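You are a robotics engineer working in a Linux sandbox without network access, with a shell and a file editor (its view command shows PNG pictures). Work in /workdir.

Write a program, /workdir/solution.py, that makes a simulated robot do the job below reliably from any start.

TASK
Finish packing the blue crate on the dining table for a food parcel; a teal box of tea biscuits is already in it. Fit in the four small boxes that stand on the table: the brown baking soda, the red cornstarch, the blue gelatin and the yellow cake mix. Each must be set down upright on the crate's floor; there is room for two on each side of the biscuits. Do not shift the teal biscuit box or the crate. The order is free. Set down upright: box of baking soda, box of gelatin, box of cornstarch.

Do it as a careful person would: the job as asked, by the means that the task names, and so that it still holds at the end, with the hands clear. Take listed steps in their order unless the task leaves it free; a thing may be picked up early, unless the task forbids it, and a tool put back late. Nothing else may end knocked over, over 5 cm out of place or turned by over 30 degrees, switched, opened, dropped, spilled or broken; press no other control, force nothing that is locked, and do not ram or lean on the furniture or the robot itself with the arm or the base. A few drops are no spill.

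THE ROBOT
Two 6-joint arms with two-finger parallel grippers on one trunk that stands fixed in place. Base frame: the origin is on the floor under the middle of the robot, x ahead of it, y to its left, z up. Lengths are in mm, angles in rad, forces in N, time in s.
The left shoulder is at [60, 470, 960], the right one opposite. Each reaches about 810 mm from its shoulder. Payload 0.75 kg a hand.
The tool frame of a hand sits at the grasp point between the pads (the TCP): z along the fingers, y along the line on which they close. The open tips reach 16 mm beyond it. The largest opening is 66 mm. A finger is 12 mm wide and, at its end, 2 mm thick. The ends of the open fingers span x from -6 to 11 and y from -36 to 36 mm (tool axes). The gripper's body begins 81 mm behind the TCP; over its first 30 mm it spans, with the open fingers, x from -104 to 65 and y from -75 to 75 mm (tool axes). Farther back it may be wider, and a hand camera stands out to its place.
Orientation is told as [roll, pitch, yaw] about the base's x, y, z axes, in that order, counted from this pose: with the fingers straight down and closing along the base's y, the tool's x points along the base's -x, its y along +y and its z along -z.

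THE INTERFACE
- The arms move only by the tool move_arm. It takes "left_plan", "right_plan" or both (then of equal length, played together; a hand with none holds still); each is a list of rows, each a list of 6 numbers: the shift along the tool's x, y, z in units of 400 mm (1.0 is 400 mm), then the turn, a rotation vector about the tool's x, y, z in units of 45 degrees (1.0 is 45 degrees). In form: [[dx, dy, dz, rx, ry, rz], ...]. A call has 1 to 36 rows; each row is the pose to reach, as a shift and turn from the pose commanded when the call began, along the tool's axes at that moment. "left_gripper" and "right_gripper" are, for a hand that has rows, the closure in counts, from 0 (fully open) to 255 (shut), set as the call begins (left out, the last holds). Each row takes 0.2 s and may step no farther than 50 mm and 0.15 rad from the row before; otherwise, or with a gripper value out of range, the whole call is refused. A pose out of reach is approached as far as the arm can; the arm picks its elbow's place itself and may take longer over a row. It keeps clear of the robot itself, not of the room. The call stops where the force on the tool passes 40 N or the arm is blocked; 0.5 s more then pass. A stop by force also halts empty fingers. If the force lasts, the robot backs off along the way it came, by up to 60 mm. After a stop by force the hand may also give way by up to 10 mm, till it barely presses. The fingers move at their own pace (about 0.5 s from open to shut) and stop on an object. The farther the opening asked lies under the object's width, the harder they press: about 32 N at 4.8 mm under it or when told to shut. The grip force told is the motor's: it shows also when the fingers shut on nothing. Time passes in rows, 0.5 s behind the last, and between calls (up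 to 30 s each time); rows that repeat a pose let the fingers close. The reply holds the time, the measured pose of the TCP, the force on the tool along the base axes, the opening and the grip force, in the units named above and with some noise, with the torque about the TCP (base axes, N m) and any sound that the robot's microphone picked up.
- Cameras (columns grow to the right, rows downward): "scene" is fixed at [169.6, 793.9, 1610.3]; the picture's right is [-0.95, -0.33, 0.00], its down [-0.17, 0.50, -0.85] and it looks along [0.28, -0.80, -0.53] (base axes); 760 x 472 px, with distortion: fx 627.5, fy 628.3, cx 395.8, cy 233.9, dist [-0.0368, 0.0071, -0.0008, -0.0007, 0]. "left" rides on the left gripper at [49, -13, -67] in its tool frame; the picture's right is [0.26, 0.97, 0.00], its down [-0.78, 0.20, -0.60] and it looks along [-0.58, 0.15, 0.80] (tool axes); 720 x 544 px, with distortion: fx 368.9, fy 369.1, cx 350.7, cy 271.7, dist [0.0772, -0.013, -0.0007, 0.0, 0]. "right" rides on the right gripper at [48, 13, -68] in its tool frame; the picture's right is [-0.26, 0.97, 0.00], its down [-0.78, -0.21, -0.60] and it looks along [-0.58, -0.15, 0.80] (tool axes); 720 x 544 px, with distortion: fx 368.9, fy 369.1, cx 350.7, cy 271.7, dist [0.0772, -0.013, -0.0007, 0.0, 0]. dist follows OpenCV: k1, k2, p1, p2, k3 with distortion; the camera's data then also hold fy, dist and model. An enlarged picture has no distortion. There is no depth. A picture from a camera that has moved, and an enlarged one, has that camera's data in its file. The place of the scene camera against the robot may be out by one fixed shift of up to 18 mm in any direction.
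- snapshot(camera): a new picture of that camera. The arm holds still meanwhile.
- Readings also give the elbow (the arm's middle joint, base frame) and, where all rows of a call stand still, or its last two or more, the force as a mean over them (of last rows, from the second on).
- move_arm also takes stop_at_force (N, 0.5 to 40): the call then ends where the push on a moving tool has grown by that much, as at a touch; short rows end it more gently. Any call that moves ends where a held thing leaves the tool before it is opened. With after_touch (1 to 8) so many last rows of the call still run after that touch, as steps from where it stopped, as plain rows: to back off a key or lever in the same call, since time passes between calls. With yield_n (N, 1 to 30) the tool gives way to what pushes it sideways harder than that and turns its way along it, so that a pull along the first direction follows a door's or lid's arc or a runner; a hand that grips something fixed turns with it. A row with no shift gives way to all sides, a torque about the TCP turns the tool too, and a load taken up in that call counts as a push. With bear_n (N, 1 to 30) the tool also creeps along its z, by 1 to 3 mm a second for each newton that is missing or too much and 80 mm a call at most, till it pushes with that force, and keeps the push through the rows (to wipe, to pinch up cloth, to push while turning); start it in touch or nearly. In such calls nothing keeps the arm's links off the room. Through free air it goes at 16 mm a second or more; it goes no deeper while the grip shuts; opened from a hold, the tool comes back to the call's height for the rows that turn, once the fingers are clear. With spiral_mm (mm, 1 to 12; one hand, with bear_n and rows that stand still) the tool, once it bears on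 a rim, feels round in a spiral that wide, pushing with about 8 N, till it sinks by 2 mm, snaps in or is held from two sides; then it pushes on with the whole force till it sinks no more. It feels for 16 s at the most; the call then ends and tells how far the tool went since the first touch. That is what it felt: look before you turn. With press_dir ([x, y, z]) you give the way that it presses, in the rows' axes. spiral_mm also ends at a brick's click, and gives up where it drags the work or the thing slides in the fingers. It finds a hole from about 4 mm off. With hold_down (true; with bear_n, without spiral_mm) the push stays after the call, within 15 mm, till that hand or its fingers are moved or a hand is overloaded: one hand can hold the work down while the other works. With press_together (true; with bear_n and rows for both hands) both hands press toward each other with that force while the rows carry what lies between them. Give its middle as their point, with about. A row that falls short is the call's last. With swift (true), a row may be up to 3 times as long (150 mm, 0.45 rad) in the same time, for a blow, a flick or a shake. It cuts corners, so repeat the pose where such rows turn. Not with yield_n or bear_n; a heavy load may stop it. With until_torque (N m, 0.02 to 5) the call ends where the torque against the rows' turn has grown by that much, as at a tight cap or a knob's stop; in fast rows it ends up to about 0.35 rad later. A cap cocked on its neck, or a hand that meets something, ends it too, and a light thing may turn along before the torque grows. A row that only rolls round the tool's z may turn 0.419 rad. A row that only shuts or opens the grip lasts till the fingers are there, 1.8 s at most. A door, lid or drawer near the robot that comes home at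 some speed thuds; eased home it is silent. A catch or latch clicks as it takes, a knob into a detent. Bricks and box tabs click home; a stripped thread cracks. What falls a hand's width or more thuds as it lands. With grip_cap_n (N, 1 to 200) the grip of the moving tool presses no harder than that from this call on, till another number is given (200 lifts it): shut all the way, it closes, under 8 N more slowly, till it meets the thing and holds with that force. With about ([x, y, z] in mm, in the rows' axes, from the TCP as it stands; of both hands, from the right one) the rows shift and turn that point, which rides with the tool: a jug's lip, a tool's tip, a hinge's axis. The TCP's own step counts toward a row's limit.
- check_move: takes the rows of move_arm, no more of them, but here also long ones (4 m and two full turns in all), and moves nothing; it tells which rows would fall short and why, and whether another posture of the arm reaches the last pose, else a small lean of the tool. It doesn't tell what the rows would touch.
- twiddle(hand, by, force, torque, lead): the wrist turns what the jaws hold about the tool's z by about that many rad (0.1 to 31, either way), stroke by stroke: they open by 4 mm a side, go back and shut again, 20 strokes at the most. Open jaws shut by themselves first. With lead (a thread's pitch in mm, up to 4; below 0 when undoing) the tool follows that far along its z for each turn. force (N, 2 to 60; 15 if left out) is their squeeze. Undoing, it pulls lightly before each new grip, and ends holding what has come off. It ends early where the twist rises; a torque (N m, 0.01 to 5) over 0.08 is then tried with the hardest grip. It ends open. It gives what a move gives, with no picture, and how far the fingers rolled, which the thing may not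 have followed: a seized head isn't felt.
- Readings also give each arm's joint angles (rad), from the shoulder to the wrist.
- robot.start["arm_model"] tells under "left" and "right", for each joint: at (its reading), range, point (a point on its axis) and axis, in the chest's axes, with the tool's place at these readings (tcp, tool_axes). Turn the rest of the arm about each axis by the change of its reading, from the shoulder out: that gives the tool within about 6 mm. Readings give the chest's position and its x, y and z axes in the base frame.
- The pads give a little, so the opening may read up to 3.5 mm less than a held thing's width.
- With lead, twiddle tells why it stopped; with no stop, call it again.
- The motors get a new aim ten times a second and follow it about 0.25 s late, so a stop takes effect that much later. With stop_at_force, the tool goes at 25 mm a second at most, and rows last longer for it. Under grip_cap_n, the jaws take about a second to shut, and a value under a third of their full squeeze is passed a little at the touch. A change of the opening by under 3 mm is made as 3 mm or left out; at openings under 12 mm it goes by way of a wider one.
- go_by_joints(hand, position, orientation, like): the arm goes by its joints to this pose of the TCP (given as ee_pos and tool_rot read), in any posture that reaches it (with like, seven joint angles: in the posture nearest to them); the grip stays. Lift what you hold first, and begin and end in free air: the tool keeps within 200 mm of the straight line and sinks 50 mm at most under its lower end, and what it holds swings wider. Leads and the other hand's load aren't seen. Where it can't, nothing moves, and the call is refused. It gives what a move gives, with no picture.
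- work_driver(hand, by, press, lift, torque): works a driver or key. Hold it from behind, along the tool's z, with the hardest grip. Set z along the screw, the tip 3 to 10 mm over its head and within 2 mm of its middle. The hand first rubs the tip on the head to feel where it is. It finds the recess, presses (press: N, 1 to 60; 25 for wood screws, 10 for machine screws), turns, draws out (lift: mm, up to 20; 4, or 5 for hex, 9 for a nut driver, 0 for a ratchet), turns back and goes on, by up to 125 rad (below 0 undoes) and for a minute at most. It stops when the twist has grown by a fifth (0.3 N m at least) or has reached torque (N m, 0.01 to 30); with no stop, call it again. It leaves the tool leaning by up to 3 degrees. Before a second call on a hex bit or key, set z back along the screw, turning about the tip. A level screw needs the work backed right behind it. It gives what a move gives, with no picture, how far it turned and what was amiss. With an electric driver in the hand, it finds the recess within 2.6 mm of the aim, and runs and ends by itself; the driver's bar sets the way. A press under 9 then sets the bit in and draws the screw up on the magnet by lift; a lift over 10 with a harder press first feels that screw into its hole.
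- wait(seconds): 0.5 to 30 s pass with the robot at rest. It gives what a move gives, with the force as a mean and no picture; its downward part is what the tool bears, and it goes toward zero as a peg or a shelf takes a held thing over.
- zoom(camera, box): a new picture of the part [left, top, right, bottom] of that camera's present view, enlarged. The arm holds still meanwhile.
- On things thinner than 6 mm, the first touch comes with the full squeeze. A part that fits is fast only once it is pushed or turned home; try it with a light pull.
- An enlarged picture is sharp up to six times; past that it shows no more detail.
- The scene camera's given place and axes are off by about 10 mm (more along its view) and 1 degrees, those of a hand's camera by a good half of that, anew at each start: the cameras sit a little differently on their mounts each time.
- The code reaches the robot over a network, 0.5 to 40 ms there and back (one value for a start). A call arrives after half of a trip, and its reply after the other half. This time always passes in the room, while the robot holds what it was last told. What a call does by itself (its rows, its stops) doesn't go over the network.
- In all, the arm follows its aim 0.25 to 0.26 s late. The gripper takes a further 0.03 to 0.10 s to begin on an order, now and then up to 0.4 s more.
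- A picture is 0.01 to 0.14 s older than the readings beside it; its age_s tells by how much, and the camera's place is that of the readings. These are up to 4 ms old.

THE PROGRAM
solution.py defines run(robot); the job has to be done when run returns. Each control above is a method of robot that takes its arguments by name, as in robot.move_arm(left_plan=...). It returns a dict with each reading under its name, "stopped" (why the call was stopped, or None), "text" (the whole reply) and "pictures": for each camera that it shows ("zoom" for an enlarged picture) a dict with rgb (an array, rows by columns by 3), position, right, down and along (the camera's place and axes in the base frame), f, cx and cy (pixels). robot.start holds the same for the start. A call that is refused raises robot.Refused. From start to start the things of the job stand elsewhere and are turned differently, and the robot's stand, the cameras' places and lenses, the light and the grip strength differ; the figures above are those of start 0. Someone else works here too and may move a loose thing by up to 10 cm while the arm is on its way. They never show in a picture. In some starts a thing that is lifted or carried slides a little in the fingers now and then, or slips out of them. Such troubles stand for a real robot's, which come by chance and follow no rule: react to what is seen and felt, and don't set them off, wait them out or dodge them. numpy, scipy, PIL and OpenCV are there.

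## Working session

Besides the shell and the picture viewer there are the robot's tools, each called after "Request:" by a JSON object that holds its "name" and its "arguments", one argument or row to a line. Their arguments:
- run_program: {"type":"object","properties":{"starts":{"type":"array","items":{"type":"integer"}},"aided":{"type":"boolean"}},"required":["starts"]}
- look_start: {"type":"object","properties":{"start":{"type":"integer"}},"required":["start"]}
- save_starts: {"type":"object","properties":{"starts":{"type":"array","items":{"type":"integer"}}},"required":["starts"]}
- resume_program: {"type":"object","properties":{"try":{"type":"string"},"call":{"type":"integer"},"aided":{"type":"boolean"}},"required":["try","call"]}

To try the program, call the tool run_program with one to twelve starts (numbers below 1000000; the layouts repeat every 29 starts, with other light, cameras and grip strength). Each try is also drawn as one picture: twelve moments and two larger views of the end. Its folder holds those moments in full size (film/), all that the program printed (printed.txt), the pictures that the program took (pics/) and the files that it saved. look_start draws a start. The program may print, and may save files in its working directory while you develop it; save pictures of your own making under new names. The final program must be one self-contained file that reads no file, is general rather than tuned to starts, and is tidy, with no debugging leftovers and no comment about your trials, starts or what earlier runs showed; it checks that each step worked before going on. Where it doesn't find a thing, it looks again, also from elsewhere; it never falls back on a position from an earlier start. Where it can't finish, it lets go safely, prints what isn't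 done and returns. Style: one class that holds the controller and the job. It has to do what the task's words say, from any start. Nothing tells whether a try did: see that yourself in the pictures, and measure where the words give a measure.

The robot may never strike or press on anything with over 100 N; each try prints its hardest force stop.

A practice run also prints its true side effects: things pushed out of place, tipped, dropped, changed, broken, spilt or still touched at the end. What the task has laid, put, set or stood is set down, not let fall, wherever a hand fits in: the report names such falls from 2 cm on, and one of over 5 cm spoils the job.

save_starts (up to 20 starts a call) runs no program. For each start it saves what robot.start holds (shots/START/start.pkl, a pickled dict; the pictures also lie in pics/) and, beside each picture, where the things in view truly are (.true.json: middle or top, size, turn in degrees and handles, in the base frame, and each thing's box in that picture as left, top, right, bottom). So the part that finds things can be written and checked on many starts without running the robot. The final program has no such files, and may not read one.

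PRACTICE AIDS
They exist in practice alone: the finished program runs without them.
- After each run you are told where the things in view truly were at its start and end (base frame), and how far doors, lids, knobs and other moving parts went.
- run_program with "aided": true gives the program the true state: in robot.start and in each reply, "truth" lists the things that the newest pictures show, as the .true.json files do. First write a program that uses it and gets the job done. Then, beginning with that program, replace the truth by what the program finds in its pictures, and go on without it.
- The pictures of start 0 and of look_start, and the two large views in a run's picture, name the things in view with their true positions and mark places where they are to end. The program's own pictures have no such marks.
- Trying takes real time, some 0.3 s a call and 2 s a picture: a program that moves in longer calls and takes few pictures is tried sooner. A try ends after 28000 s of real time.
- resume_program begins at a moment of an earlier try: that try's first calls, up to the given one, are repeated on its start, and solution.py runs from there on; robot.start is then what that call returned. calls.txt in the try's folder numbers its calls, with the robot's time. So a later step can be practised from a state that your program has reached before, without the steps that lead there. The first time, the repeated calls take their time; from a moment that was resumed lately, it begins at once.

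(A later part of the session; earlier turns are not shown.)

```bash
cd /workdir; cat src/b_vision.py; cat dev/vis.py; cat dev/kin.py; cat dev/head.py; cat dev/fing2.py
```

```text
# ---------------------------------------------------------------------------------------------------------------------
# Edge models and their fit to pictures


def edge_samples(start, end, side_a, side_b, radius=0.0, spacing=6.0):
    """Points along an edge.  A side is (normal of its face, direction from the edge into it, colour, extent)."""
    start, end = np.array(start, float), np.array(end, float)
    count = max(2, round(np.linalg.norm(end - start) / spacing))
    sides = [np.r_[n, d, COLOUR_NAMES.index(colour), extent] for n, d, colour, extent in (side_a, side_b)]
    return [np.r_[start + (end - start) * (k + 0.5) / count, unit(end - start), radius, sides[0], sides[1]]
            for k in range(count)]


def edge_model(samples):
    rows = np.array(samples)
    sides = rows[:, 7:].reshape(-1, 2, 8)
    return Record(point=rows[:, :3], along=rows[:, 3:6], radius=rows[:, 6], normal=sides[..., :3],
                  inward=sides[..., 3:6], colour=sides[..., 6].astype(int), extent=sides[..., 7])


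def box_model(colour):
    """A small box: coloured top and bands, an oval and a pale panel on the faces, a pale panel on the narrow sides."""
    x, y, z = BOX
    band, foot, side_band = z - 35.0, z - 95.2, z - 28.0
    out = []
    for s in (-1, 1):
        face, side = s * EY, s * EX
        out += edge_samples((-x, s * y, z), (x, s * y, z), (EZ, -face, colour, 45), (face, -EZ, colour, 20))
        out += edge_samples((s * x, -y, z), (s * x, y, z), (EZ, -side, colour, 85), (side, -EZ, colour, 28))
        out += edge_samples((-x, s * y, -z), (x, s * y, -z), (-EZ, -face, colour, 45), (face, EZ, colour, 40))
        out += edge_samples((s * x, -y, -z), (s * x, y, -z), (-EZ, -side, colour, 85), (side, EZ, "pale", 15))
        for level, up in ((band, EZ), (foot, -EZ)):
            out += edge_samples((-x, s * y, level), (x, s * y, level), (face, up, colour, 12), (face, -up, "pale", 15))
        out += edge_samples((s * x, -y, side_band), (s * x, y, side_band),
                            (side, EZ, colour, 28), (side, -EZ, "pale", 15), spacing=4.5)
        for t in (-1, 1):
            for high, low, on_face, on_side in ((z, side_band, colour, colour), (band, foot, "pale", "pale"),
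                                                (foot, -z, colour, "pale")):
                out += edge_samples((t * x, s * y, high), (t * x, s * y, low),
                                    (face, -t * EX, on_face, 85), (t * EX, -face, on_side, 45))
        for a in np.arange(16) * np.pi / 8:
            outward = unit(np.array([np.cos(a) / 25.5, 0, np.sin(a) / 11.9]))
            point = np.array([25.5 * np.cos(a), s * y, z - 16.8 + 11.9 * np.sin(a)])
            along = np.cross(EY, outward) * 0.01
            out += edge_samples(point - along, point + along, (face, outward, colour, 7), (face, -outward, "pale", 9))[:1]
    return edge_model(out)


def crate_model():
    """The rounded rim, the rounded upright corners and the foot of the walls."""
    x, y, z = CRATE
    r, bend = WALL / 2, 10.0
    out = []
    for s in (-1, 1):
        for normal, across, along, length in ((s * EX, x, EY, y), (s * EY, y, EX, x)):
            run = along * (length - bend)
            rim, foot = normal * (across - r) + EZ * (z - r), normal * across - EZ * z
            out += edge_samples(rim - run, rim + run, (normal, -EZ, "blue", 100), (-normal, -EZ, "blue", 100), r, 8)
            out += edge_samples(foot - run, foot + run, (normal, EZ, "blue", 100), (-EZ, -normal, "blue", 100), 0, 10)
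        for t in (-1, 1):
            axis = np.array([s * (x - bend), t * (y - bend), 0])
            out += edge_samples(axis - EZ * (z - 5), axis + EZ * (z - 5),
                                (s * EX, -t * EY, "blue", 200), (t * EY, -s * EX, "blue", 200), bend, 8)
    return edge_model(out)


def biscuit_model():
    """The top and the upper part of the upright edges; the pale labels begin just under the top."""
    x, y, z = BISCUITS
    out = []
    for s in (-1, 1):
        out += edge_samples((s * x, -y, z), (s * x, y, z), (EZ, -s * EX, "teal", 45), (s * EX, -EZ, "any", 4))
        out += edge_samples((-x, s * y, z), (x, s * y, z), (EZ, -s * EY, "teal", 150), (s * EY, -EZ, "any", 70))
        for t in (-1, 1):
            out += edge_samples((s * x, t * y, z), (s * x, t * y, 0),
                                (s * EX, -t * EY, "teal", 9), (t * EY, -s * EX, "any", 45))
    return edge_model(out)


def hsv_of(rgb):
    flat = np.ascontiguousarray(rgb, np.float32).reshape(-1, 1, 3) / 255
    return cv2.cvtColor(flat, cv2.COLOR_RGB2HSV).reshape(rgb.shape)


def colour_match(hsv, colour):
    """From 0 to 1: how well each pixel agrees with a colour (its index, or an array of them)."""
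    hue, tolerance, s_low, s_high, v_low, v_high = np.moveaxis(COLOUR_TABLE[colour], -1, 0)
    h, s, v = np.moveaxis(hsv, -1, 0)
    off_hue = np.maximum(np.abs(wrap(h - hue, 360)) - tolerance, 0) / (2 + 0.12 / (s * v + 0.01) ** 2)
    off_s = np.maximum(np.maximum(s_low - s, s - s_high), 0) / 0.08
    off_v = np.maximum(np.maximum(v_low - v, v - v_high), 0) / 0.10
    return 1 / (1 + off_hue ** 2 + off_s ** 2 + off_v ** 2)


def contrast(a, b):
    """The step between two colours, relative to their brightness; a change of tint counts more than one of light."""
    d = a - b
    light, red, blue = d.mean(-1), d[..., 0] - d[..., 1], (d[..., 0] + d[..., 1]) / 2 - d[..., 2]
    return np.sqrt(light ** 2 + 1.5 * red ** 2 + blue ** 2) / (60 + (a + b).mean(-1) / 2)


def make_view(picture):
    """A picture without its distortion, with the camera's given pose."""
    f, cx, cy = (float(picture[key]) for key in ("f", "cx", "cy"))
    image = np.ascontiguousarray(picture["rgb"], np.float32)
    height, width = image.shape[:2]
    usable = np.zeros((height, width), np.uint8)
    usable[3:-3, 3:-3] = 1
    if picture.get("dist") is not None:
        given = np.array([[f, 0, cx], [0, picture.get("fy", f), cy], [0, 0, 1]])
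        plain = np.array([[f, 0, cx], [0, f, cy], [0, 0, 1]])
        maps = cv2.initUndistortRectifyMap(given, np.array(picture["dist"], float), None, plain, (width, height),
                                           cv2.CV_32FC1)
        image, usable = cv2.remap(image, *maps, cv2.INTER_LINEAR), cv2.remap(usable, *maps, cv2.INTER_NEAREST)
    axes = Rotation.from_matrix(np.array([picture["right"], picture["down"], picture["along"]], float).T).as_matrix()
    return Record(image=image, usable=usable, f=f, centre=np.array([cx, cy]), given=pose(axes, picture["position"]))


def project(view, points):
    return points[..., :2] * (view.f / np.maximum(points[..., 2:], 1.0)) + view.centre


def pixel_at(image, pixels):
    """Nearest pixels; those outside the picture take its border."""
    column = np.clip(pixels[..., 0] + 0.5, 0, image.shape[1] - 1).astype(np.intp)
    row = np.clip(pixels[..., 1] + 0.5, 0, image.shape[0] - 1).astype(np.intp)
    return image[row, column]


def behind_blocks(eye, points, blocks):
    """Which points are hidden from the eye by any of the blocks, each a (pose, half size)."""
    hidden = np.zeros(points.shape[:-1], bool)
    for place, half in blocks:
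        start = (eye - place[:3, 3]) @ place[:3, :3]
        ray = (points - eye) @ place[:3, :3] + 1e-9
        one, two = (-half - start) / ray, (half - start) / ray
        enter, leave = np.minimum(one, two).max(-1), np.maximum(one, two).min(-1)
        hidden |= (enter < leave) & (leave > 0) & (enter < 1)
    return hidden


def behind_balls(eye, points, balls):
    """Which points are hidden from the eye by any of the balls, each a row of centre and radius."""
    ray, centre = unit(points - eye), balls[:, :3] - eye
    along = ray @ centre.T
    near = (centre ** 2).sum(-1) - along ** 2 < balls[:, 3] ** 2
    return (near & (along > 0) & (along < np.linalg.norm(points - eye, axis=-1)[:, None])).any(-1)


def visible_edges(view, model, relative, hidden):
    """The model's samples as the camera should see them with the body at this pose in the camera's frame."""
    rotation, eye = relative[:3, :3], inverse(relative)[:3, 3]
    ray = unit(model.point - eye)
    facing = -(model.normal * ray[:, None]).sum(-1) > 0
    first = np.where(facing[:, 0], 0, 1)
    index = np.arange(len(first))
    across = unit(np.cross(ray, model.along))
    across *= -np.sign((across * model.inward[index, first]).sum(-1, keepdims=True))
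    point = model.point + across * model.radius[:, None]
    seen = carry(relative, point)
    scale = view.f / np.maximum(seen[:, 2], 1.0)
    pixel = project(view, seen)
    along = project(view, seen + model.along @ rotation.T) - pixel
    normal = unit(along[:, ::-1] * (1, -1))
    normal *= np.sign((normal * (project(view, seen + across @ rotation.T) - pixel)).sum(-1, keepdims=True))
    width = np.abs((model.inward * across[:, None]).sum(-1)) * model.extent * scale[:, None]
    both = facing.all(-1)
    keep = facing.any(-1) & (seen[:, 2] > 15) & ~(both & (model.radius > 0)) & ~(both & (width.min(-1) < 3.0))
    keep &= (pixel_at(view.usable, pixel) > 0) & (np.linalg.norm(along, axis=-1) > 0.25 * scale)
    keep[keep] = ~hidden(point[keep], eye)
    inner = np.where(width[index, first] > 4.0, model.colour[index, first], ANY)
    outer = np.where(both & (width[:, 1] > 4.0), model.colour[:, 1], ANY)
    pull = np.c_[normal, -(normal * (pixel - view.centre)).sum(-1) / view.f] * scale[:, None] @ rotation
    jacobian = np.c_[pull, np.cross(point, pull)]
    return Record(pixel=pixel[keep], normal=normal[keep], inner=inner[keep], outer=outer[keep], outline=~both[keep],
                  jacobian=jacobian[keep], scale=scale[keep])


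def edge_candidates(view, edges, reach, count=6):
    """For each sample, the offsets along its normal of the likeliest steps in the picture, and their weights."""
    offsets = np.arange(-reach - 4, reach + 5)
    along = edges.normal[:, ::-1] * (1, -1)
    line = edges.pixel[:, None] + offsets[:, None] * edges.normal[:, None]
    profile = sum(cv2.remap(view.image, (line + k * along[:, None]).astype(np.float32), None, cv2.INTER_LINEAR,
                            borderMode=cv2.BORDER_REPLICATE) for k in (-2, -1, 0, 1, 2)) / 5
    step = contrast(profile[:, 2:], profile[:, :-2])
    before, middle, after = step[:, 2:-4], step[:, 3:-3], step[:, 4:-2]
    inside, outside = (profile[:, 1:-7] + profile[:, 2:-6]) / 2, (profile[:, 6:-2] + profile[:, 7:-1]) / 2
    inner, outer = edges.inner[:, None], edges.outer[:, None]
    hsv_outside = hsv_of(outside)
    weight = middle ** 2 / (middle ** 2 + 0.08 ** 2)
    weight *= colour_match(hsv_of(inside), inner) * colour_match(hsv_outside, outer)
    weight *= 1 - 0.5 * colour_match(hsv_outside, inner) * (edges.outline[:, None] & (inner != ANY))
    paler = ((outer == PALE) * 1 - (inner == PALE)) * ((inner != ANY) & (outer != ANY))
    weight *= np.where(paler * (outside.min(-1) - inside.min(-1)) < 0, 0.1, 1.0)
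    weight *= (middle >= before) & (middle > after) & (middle > 0.035) & (pixel_at(view.usable, line[:, 4:-4]) > 0)
    place = offsets[4:-4] + 0.5 * (before - after) / np.minimum(before + after - 2 * middle, -1e-6)
    best = np.argsort(-weight, axis=1)[:, :count]
    place, weight = np.take_along_axis(place, best, 1), np.take_along_axis(weight, best, 1)
    return np.where(weight > 0, place, 0.0), weight


def align_edges(edges, place, weight, offset, spread, starts, blur):
    """The step of the body's pose that best lays its edges on the candidates, by annealing from several starts.

    The pose is offset from its prediction already, and spread is the covariance of that prediction.
    """
    jacobian, information = edges.jacobian, np.linalg.inv(spread)
    sharp = np.hypot(0.9, 0.35 * edges.scale)
    share = 1 / (3.0 * sharp ** 2)
    steps = starts.copy()
    for level in np.r_[np.geomspace(blur, 1.0, 8 if blur > 2 else 2), 1.0, 1.0]:
        width = sharp * level
        miss = place - (steps @ jacobian.T)[..., None]
        fit = weight * np.exp(-0.5 * (miss / width[:, None]) ** 2)
        total = fit.sum(-1)
        trust = total / (total + 0.08)
        pull = (fit * miss).sum(-1) / (total + 1e-9)
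        gain = trust * share / level
        normal = (jacobian.T * gain[:, None]) @ jacobian
        slope = (gain * pull) @ jacobian
        cost = (((steps + offset) @ information) * (steps + offset)).sum(-1) / 2 - np.log1p(total / 0.08).sum(-1) / 3
        moved = np.linalg.solve(normal + information, (slope - (steps + offset) @ information)[..., None])[..., 0]
        steps += moved
    k = np.argmin(cost)
    return Record(step=steps[k], normal=normal[k], slope=slope[k] - normal[k] @ moved[k], support=trust[k].mean(),
                  evidence=-cost[k], count=len(place))


def fit_body(view, model, predicted, spread, hidden, rng):
    """Fit a body in one picture.  Gives its pose in the camera's frame and the fit's normal equations, or None."""
    relative, result = predicted, None
    for stage in range(4):
        edges = visible_edges(view, model, relative, hidden)
        if len(edges.pixel) < 10:
            return None
        doubt = np.percentile(np.sqrt(((edges.jacobian @ spread) * edges.jacobian).sum(-1)), 80)
        margin = 3 + np.median(edges.scale)
        if stage == 0:
            reach, blur = min(3.5 * doubt + margin, 110), np.clip(0.4 * doubt, 1.5, 9)
            starts = rng.multivariate_normal(np.zeros(6), spread * 1.7, int(np.clip(5 * doubt, 6, 60)))
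            starts[0] = 0
        else:
            reach, blur = margin + (min(doubt, 12) if stage == 1 else 0), 3.0 if stage == 1 and doubt > 3 else 1.3
            starts = np.zeros((1, 6))
        place, weight = edge_candidates(view, edges, int(reach) + 1)
        result = align_edges(edges, place, weight, pose_step(inverse(predicted) @ relative), spread, starts, blur)
        relative = relative @ step_pose(result.step)
        if stage and np.abs(edges.jacobian @ result.step).max() < 0.5:
            break
    result.relative = relative
    return result

import sys; sys.path.insert(0,'/workdir/dev')
import pickle, json, time
exec(open('/workdir/src/a_head.py').read()+open('/workdir/src/b_vision.py').read())
from mont import mont
np.set_printoptions(precision=2,suppress=True,linewidth=200)
def draw(im,view,model,rel,hidden,col=(0,255,0),k=1):
    e=visible_edges(view,model,rel,hidden)
    for p,n in zip(e.pixel,e.normal):
        t=n[::-1]*(1,-1)*1.5
        cv2.line(im,tuple((((p-t+.5)*k-.5)*16).astype(int)),tuple((((p+t+.5)*k-.5)*16).astype(int)),col,1,cv2.LINE_AA,4)
def bgr(view,k=1): return cv2.resize(view.image[:,:,::-1].clip(0,255).astype(np.uint8),None,fx=k,fy=k)
import numpy as np
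from scipy.spatial.transform import Rotation as Rot
R0=np.diag([-1.,1,-1])
def Rx(a): c,s=np.cos(a),np.sin(a); return np.array([[1,0,0],[0,c,-s],[0,s,c]])
def Ry(a): c,s=np.cos(a),np.sin(a); return np.array([[c,0,s],[0,1,0],[-s,0,c]])
def Rz(a): c,s=np.cos(a),np.sin(a); return np.array([[c,-s,0],[s,c,0],[0,0,1]])
def T(R,p):
    M=np.eye(4); M[:3,:3]=R; M[:3,3]=p; return M
SH={'left':np.array([60.,470,960]),'right':np.array([60.,-470,960])}
SG={'left':-1,'right':1}
def fk(h,q):
    s=SG[h]; q=np.array(q,float)
    A=Rz(s*q[0])@Ry(q[1]); el=SH[h]+A@[60,0,300]
    B=A@Ry(q[3]); w=el+B@[0,0,300]
    C=B@Rz(s*q[4])@Ry(q[5])@Rz(s*q[6])
    return T(C,w+C@[0,0,199.7]),el,w
def ik(h,M,flip=False):
    s=SG[h]; w=M[:3,3]-199.7*M[:3,2]-SH[h]
    a=np.hypot(60,300); b=300; d=np.linalg.norm(w)
    if d>a+b: return None
    psi=np.arctan2(w[1],w[0]); r=np.hypot(w[0],w[1])
    th=np.arctan2(r,w[2]); be=np.arccos((a*a+d*d-b*b)/(2*a*d)); bend=np.pi-np.arccos((a*a+b*b-d*d)/(2*a*b))
    off=np.arctan2(60,300)
    q2=th-be-off; q4=bend+off
    W=(Rz(psi)@Ry(q2+q4)).T@M[:3,:3]
    q6=np.arccos(np.clip(W[2,2],-1,1)); q5=np.arctan2(W[1,2],W[0,2]); q7=np.arctan2(W[2,1],-W[2,0])
    if flip: q6=-q6; q5-=np.pi*np.sign(q5); q7-=np.pi*np.sign(q7)
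    return np.array([s*psi,q2,0,q4,s*q5,q6,s*q7])
def tool(az,al): return Rz(np.radians(az))@Ry(-np.radians(al))@R0
import numpy as np, pickle
from scipy.spatial.transform import Rotation as Rot
np.set_printoptions(precision=1,suppress=True,linewidth=200)
R0=np.diag([-1.,1,-1])
def Ry(a): c,s=np.cos(a),np.sin(a); return np.array([[c,0,s],[0,1,0],[-s,0,c]])
def Rz(a): c,s=np.cos(a),np.sin(a); return np.array([[c,-s,0],[s,c,0],[0,0,1]])
def T(R,p):
    M=np.eye(4); M[:3,:3]=R; M[:3,3]=p; return M
def tool(az,al): return Rz(np.radians(az))@Ry(-np.radians(al))@R0
def pose(r,h): return T(Rot.from_euler('xyz',r[h+'_tool_rot']).as_matrix()@R0,r[h+'_ee_pos'])
class X:
    def __init__(s,robot):
        s.robot=robot; s.log=[]; s.cmd={h:pose(robot.start,h) for h in ('left','right')}; s.last=robot.start
    def move(s,h,M,g=None,step=35,hold=1,**k):
        D=np.linalg.inv(s.cmd[h])@M; rv=Rot.from_matrix(D[:3,:3]).as_rotvec()
        n=int(max(np.linalg.norm(D[:3,3])/step,np.linalg.norm(rv)/(0.12*step/35)))+1
        rows=[list(D[:3,3]*k/n/400)+list(rv*k/n/(np.pi/4)) for k in range(1,n+1)]
        kw={h+'_plan':rows+[rows[-1]]*hold}
        if g is not None: kw[h+'_gripper']=g
        r=s.robot.move_arm(**kw,**k); s.cmd[h]=M; s.last=r
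        print(h,M[:3,3],'err',(pose(r,h)[:3,3]-M[:3,3]),np.degrees(Rot.from_matrix(pose(r,h)[:3,:3]@M[:3,:3].T).as_rotvec()),r['stopped'] or '','F',r[h+'_wrist_force'],'w',r[h+'_width'],r[h+'_grasp_force'],[l for l in r['text'].split('\n') if 'sound' in l or 'heard' in l])
        return r
    def snap(s,c):
        r=s.robot.snapshot(camera=c); s.log.append((c,r,s.last)); return r
    def zoom(s,P,w):
        p=s.robot.start['pictures']['scene']; d=np.array(P,float)-p['position']; z=d@p['along']
        u=p['f']*(d@p['right'])/z+p['cx']; v=p['f']*(d@p['down'])/z+p['cy']; a=p['f']*w/z/2
        b=[int(max(0,u-a)),int(max(0,v-a*0.62)),int(min(760,u+a)),int(min(472,v+a*0.62))]
        r=s.robot.zoom(camera='scene',box=b); s.log.append(('zoom',r,s.last)); return r
    def true(s,r,n):
        for t in r['truth']:
            if n in t['name']: return t
    def save(s): pickle.dump(s.log,open('log.pkl','wb'))
from vis import *
from scipy.optimize import least_squares
rng=np.random.default_rng(0)
def lines(p,w):
    A=np.array([p[0],p[1],16]);B=np.array([p[2],p[3],p[4]]);A2=np.array([p[5],p[6],16+p[4]-16]); 
    U=np.array([p[7],p[8],-24]);D=np.array([p[9],p[10],-24])
    out=[]
    for s in(-1,1):
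        f=lambda v:(v+[0,w/2,0])*(1,s,1)
        out+=[(f(A),f(U),-EX),(f(A2),f(B),s*EY),(f(B),f(D),s*EY)]
    return out
def model(p,w):
    o=[];ids=[]
    for k,(a,b,inw) in enumerate(lines(p,w)):
        n=np.array([.6,0,-.8]) if k%3 else EX
        e=edge_samples(a+(b-a)*(.1 if k%3==1 else .03),b+(a-b)*(.1 if k%3==1 else 0),(n,inw,'dark',20),(-n,inw,'dark',20),0,1.5 if k%3==1 else 2.5); o+=e; ids+=[k]*len(e)
    return edge_model(o),np.array(ids)
p0=np.array([6,2,-6,0,16,6,0,20,18,-20,4.])
data=[]
def tl(d,h): return pose(Rotation.from_euler('xyz',d[h+'_tool_rot']).as_matrix()@np.diag([-1.,1,-1]),d[h+'_ee_pos'])
items=[]
for h in HANDS:
    for s in range(40):
        d=pickle.load(open(f'../shots/{s}/start.pkl','rb')); items.append((make_view(d['pictures'][h]),tl(d,h),d[h+'_width'],(h,s)))
L=pickle.load(open('../runs/004_start8/log.pkl','rb'))
R=[l for l in L if l[0]=='right']
for l in (R[0],R[2],R[3]): items.append((make_view(l[1]['pictures']['right']),tl(l[2],'right'),l[2]['right_width'],('right',8)))
keys=sorted(set(i[3] for i in items))
nohid=lambda P,e:np.zeros(len(P),bool)
p0=np.array([7.83,3.3,-2.26,0.46,16.08,6.49,0.15,16.5,19.17,-16.38,4.24])
for it in range(4):
    data=[];sup=[];ims=[]
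    for v,t,w,key in items:
        rel=inverse(v.given)@t; m,ids=model(p0,w)
        c=inverse(rel)[:3,3]; K=np.eye(6); K[:3,3:]=np.array([[0,-c[2],c[1]],[c[2],0,-c[0]],[-c[1],c[0],0]])
        S=K@np.diag([4.5**2]*3+[(0.6*DEG)**2]*3)@K.T
        r=fit_body(v,m,rel,S,nohid,rng); sup.append(r.support)
        if len(ims)<6 and key[1]%7==0: im=bgr(v,2); draw(im,v,m,r.relative,nohid,k=2); ims.append(im[250:750,300:1160])
        if r.support<0.6: continue
        e=visible_edges(v,m,r.relative,nohid); pl,wt=edge_candidates(v,e,8)
        full=project(v,carry(r.relative,m.point)); idx=np.argmin(np.linalg.norm(e.pixel[:,None]-full,axis=-1),1)
        ok=wt[:,0]>0.4; data.append((keys.index(key),v,rel,w,(e.pixel+e.normal*pl[:,:1])[ok],ids[idx][ok],pose_step(r.relative@inverse(rel))))
    print(np.percentile(sup,[0,10,50]),len(data))
    def res(x):
        p=x[:11]; M=x[11:].reshape(-1,6); out=[(p-[8,2,-3,0,16,8,0,20,18,-20,4.])/[3,3,3,3,1,3,3,9,9,9,9],(M/([3,3,5]+[.5*DEG]*3)).ravel()]
        SP=step_pose(M)
        for k,v,rel,w,px,ids,_ in data:
            ln=np.array([l[:2] for l in lines(p,w)]); u=project(v,carry(SP[k]@rel,ln.reshape(-1,3))).reshape(6,2,2)
            n=unit((u[:,1]-u[:,0])[:,::-1]*(1,-1)); out.append(((px-u[ids,0])*n[ids]).sum(-1)/1.5)
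        return np.concatenate(out)
    M=np.zeros((len(keys),6))
    for d in data: M[d[0]]=d[-1]
    x=np.r_[p0,M.ravel()]
    for _ in range(6):
        f=res(x); J=np.zeros((len(f),len(x))); own=np.full(len(f),-1); own[11:len(x)]=np.arange(len(x)-11)//6; o=len(x)
        for d in data: own[o:o+len(d[4])]=d[0]; o+=len(d[4])
        for i in range(11): e=np.zeros(len(x)); e[i]=1e-4; J[:,i]=(res(x+e)-f)/1e-4
        for i in range(6):
            e=np.zeros(len(x)); e[11+i::6]=1e-5; g=(res(x+e)-f)/1e-5; rows=np.where(own>=0)[0]; J[rows,11+6*own[rows]+i]=g[rows]
        w_=1/(1+(f/0.8)**2); w_[:len(x)]=1
        x=x-np.linalg.solve(J.T@(J*w_[:,None]),J.T@(w_*f))
    p0=x[:11]; M=x[11:].reshape(-1,6); r=Record(fun=res(x))
    print(p0,'rms px',1.5*r.fun[len(x):].std(),'mount mean',M.mean(0)*[1,1,1,57,57,57],'sd',M.std(0)*[1,1,1,57,57,57])
mont(ims,'../pics/a.png',3,560)
```

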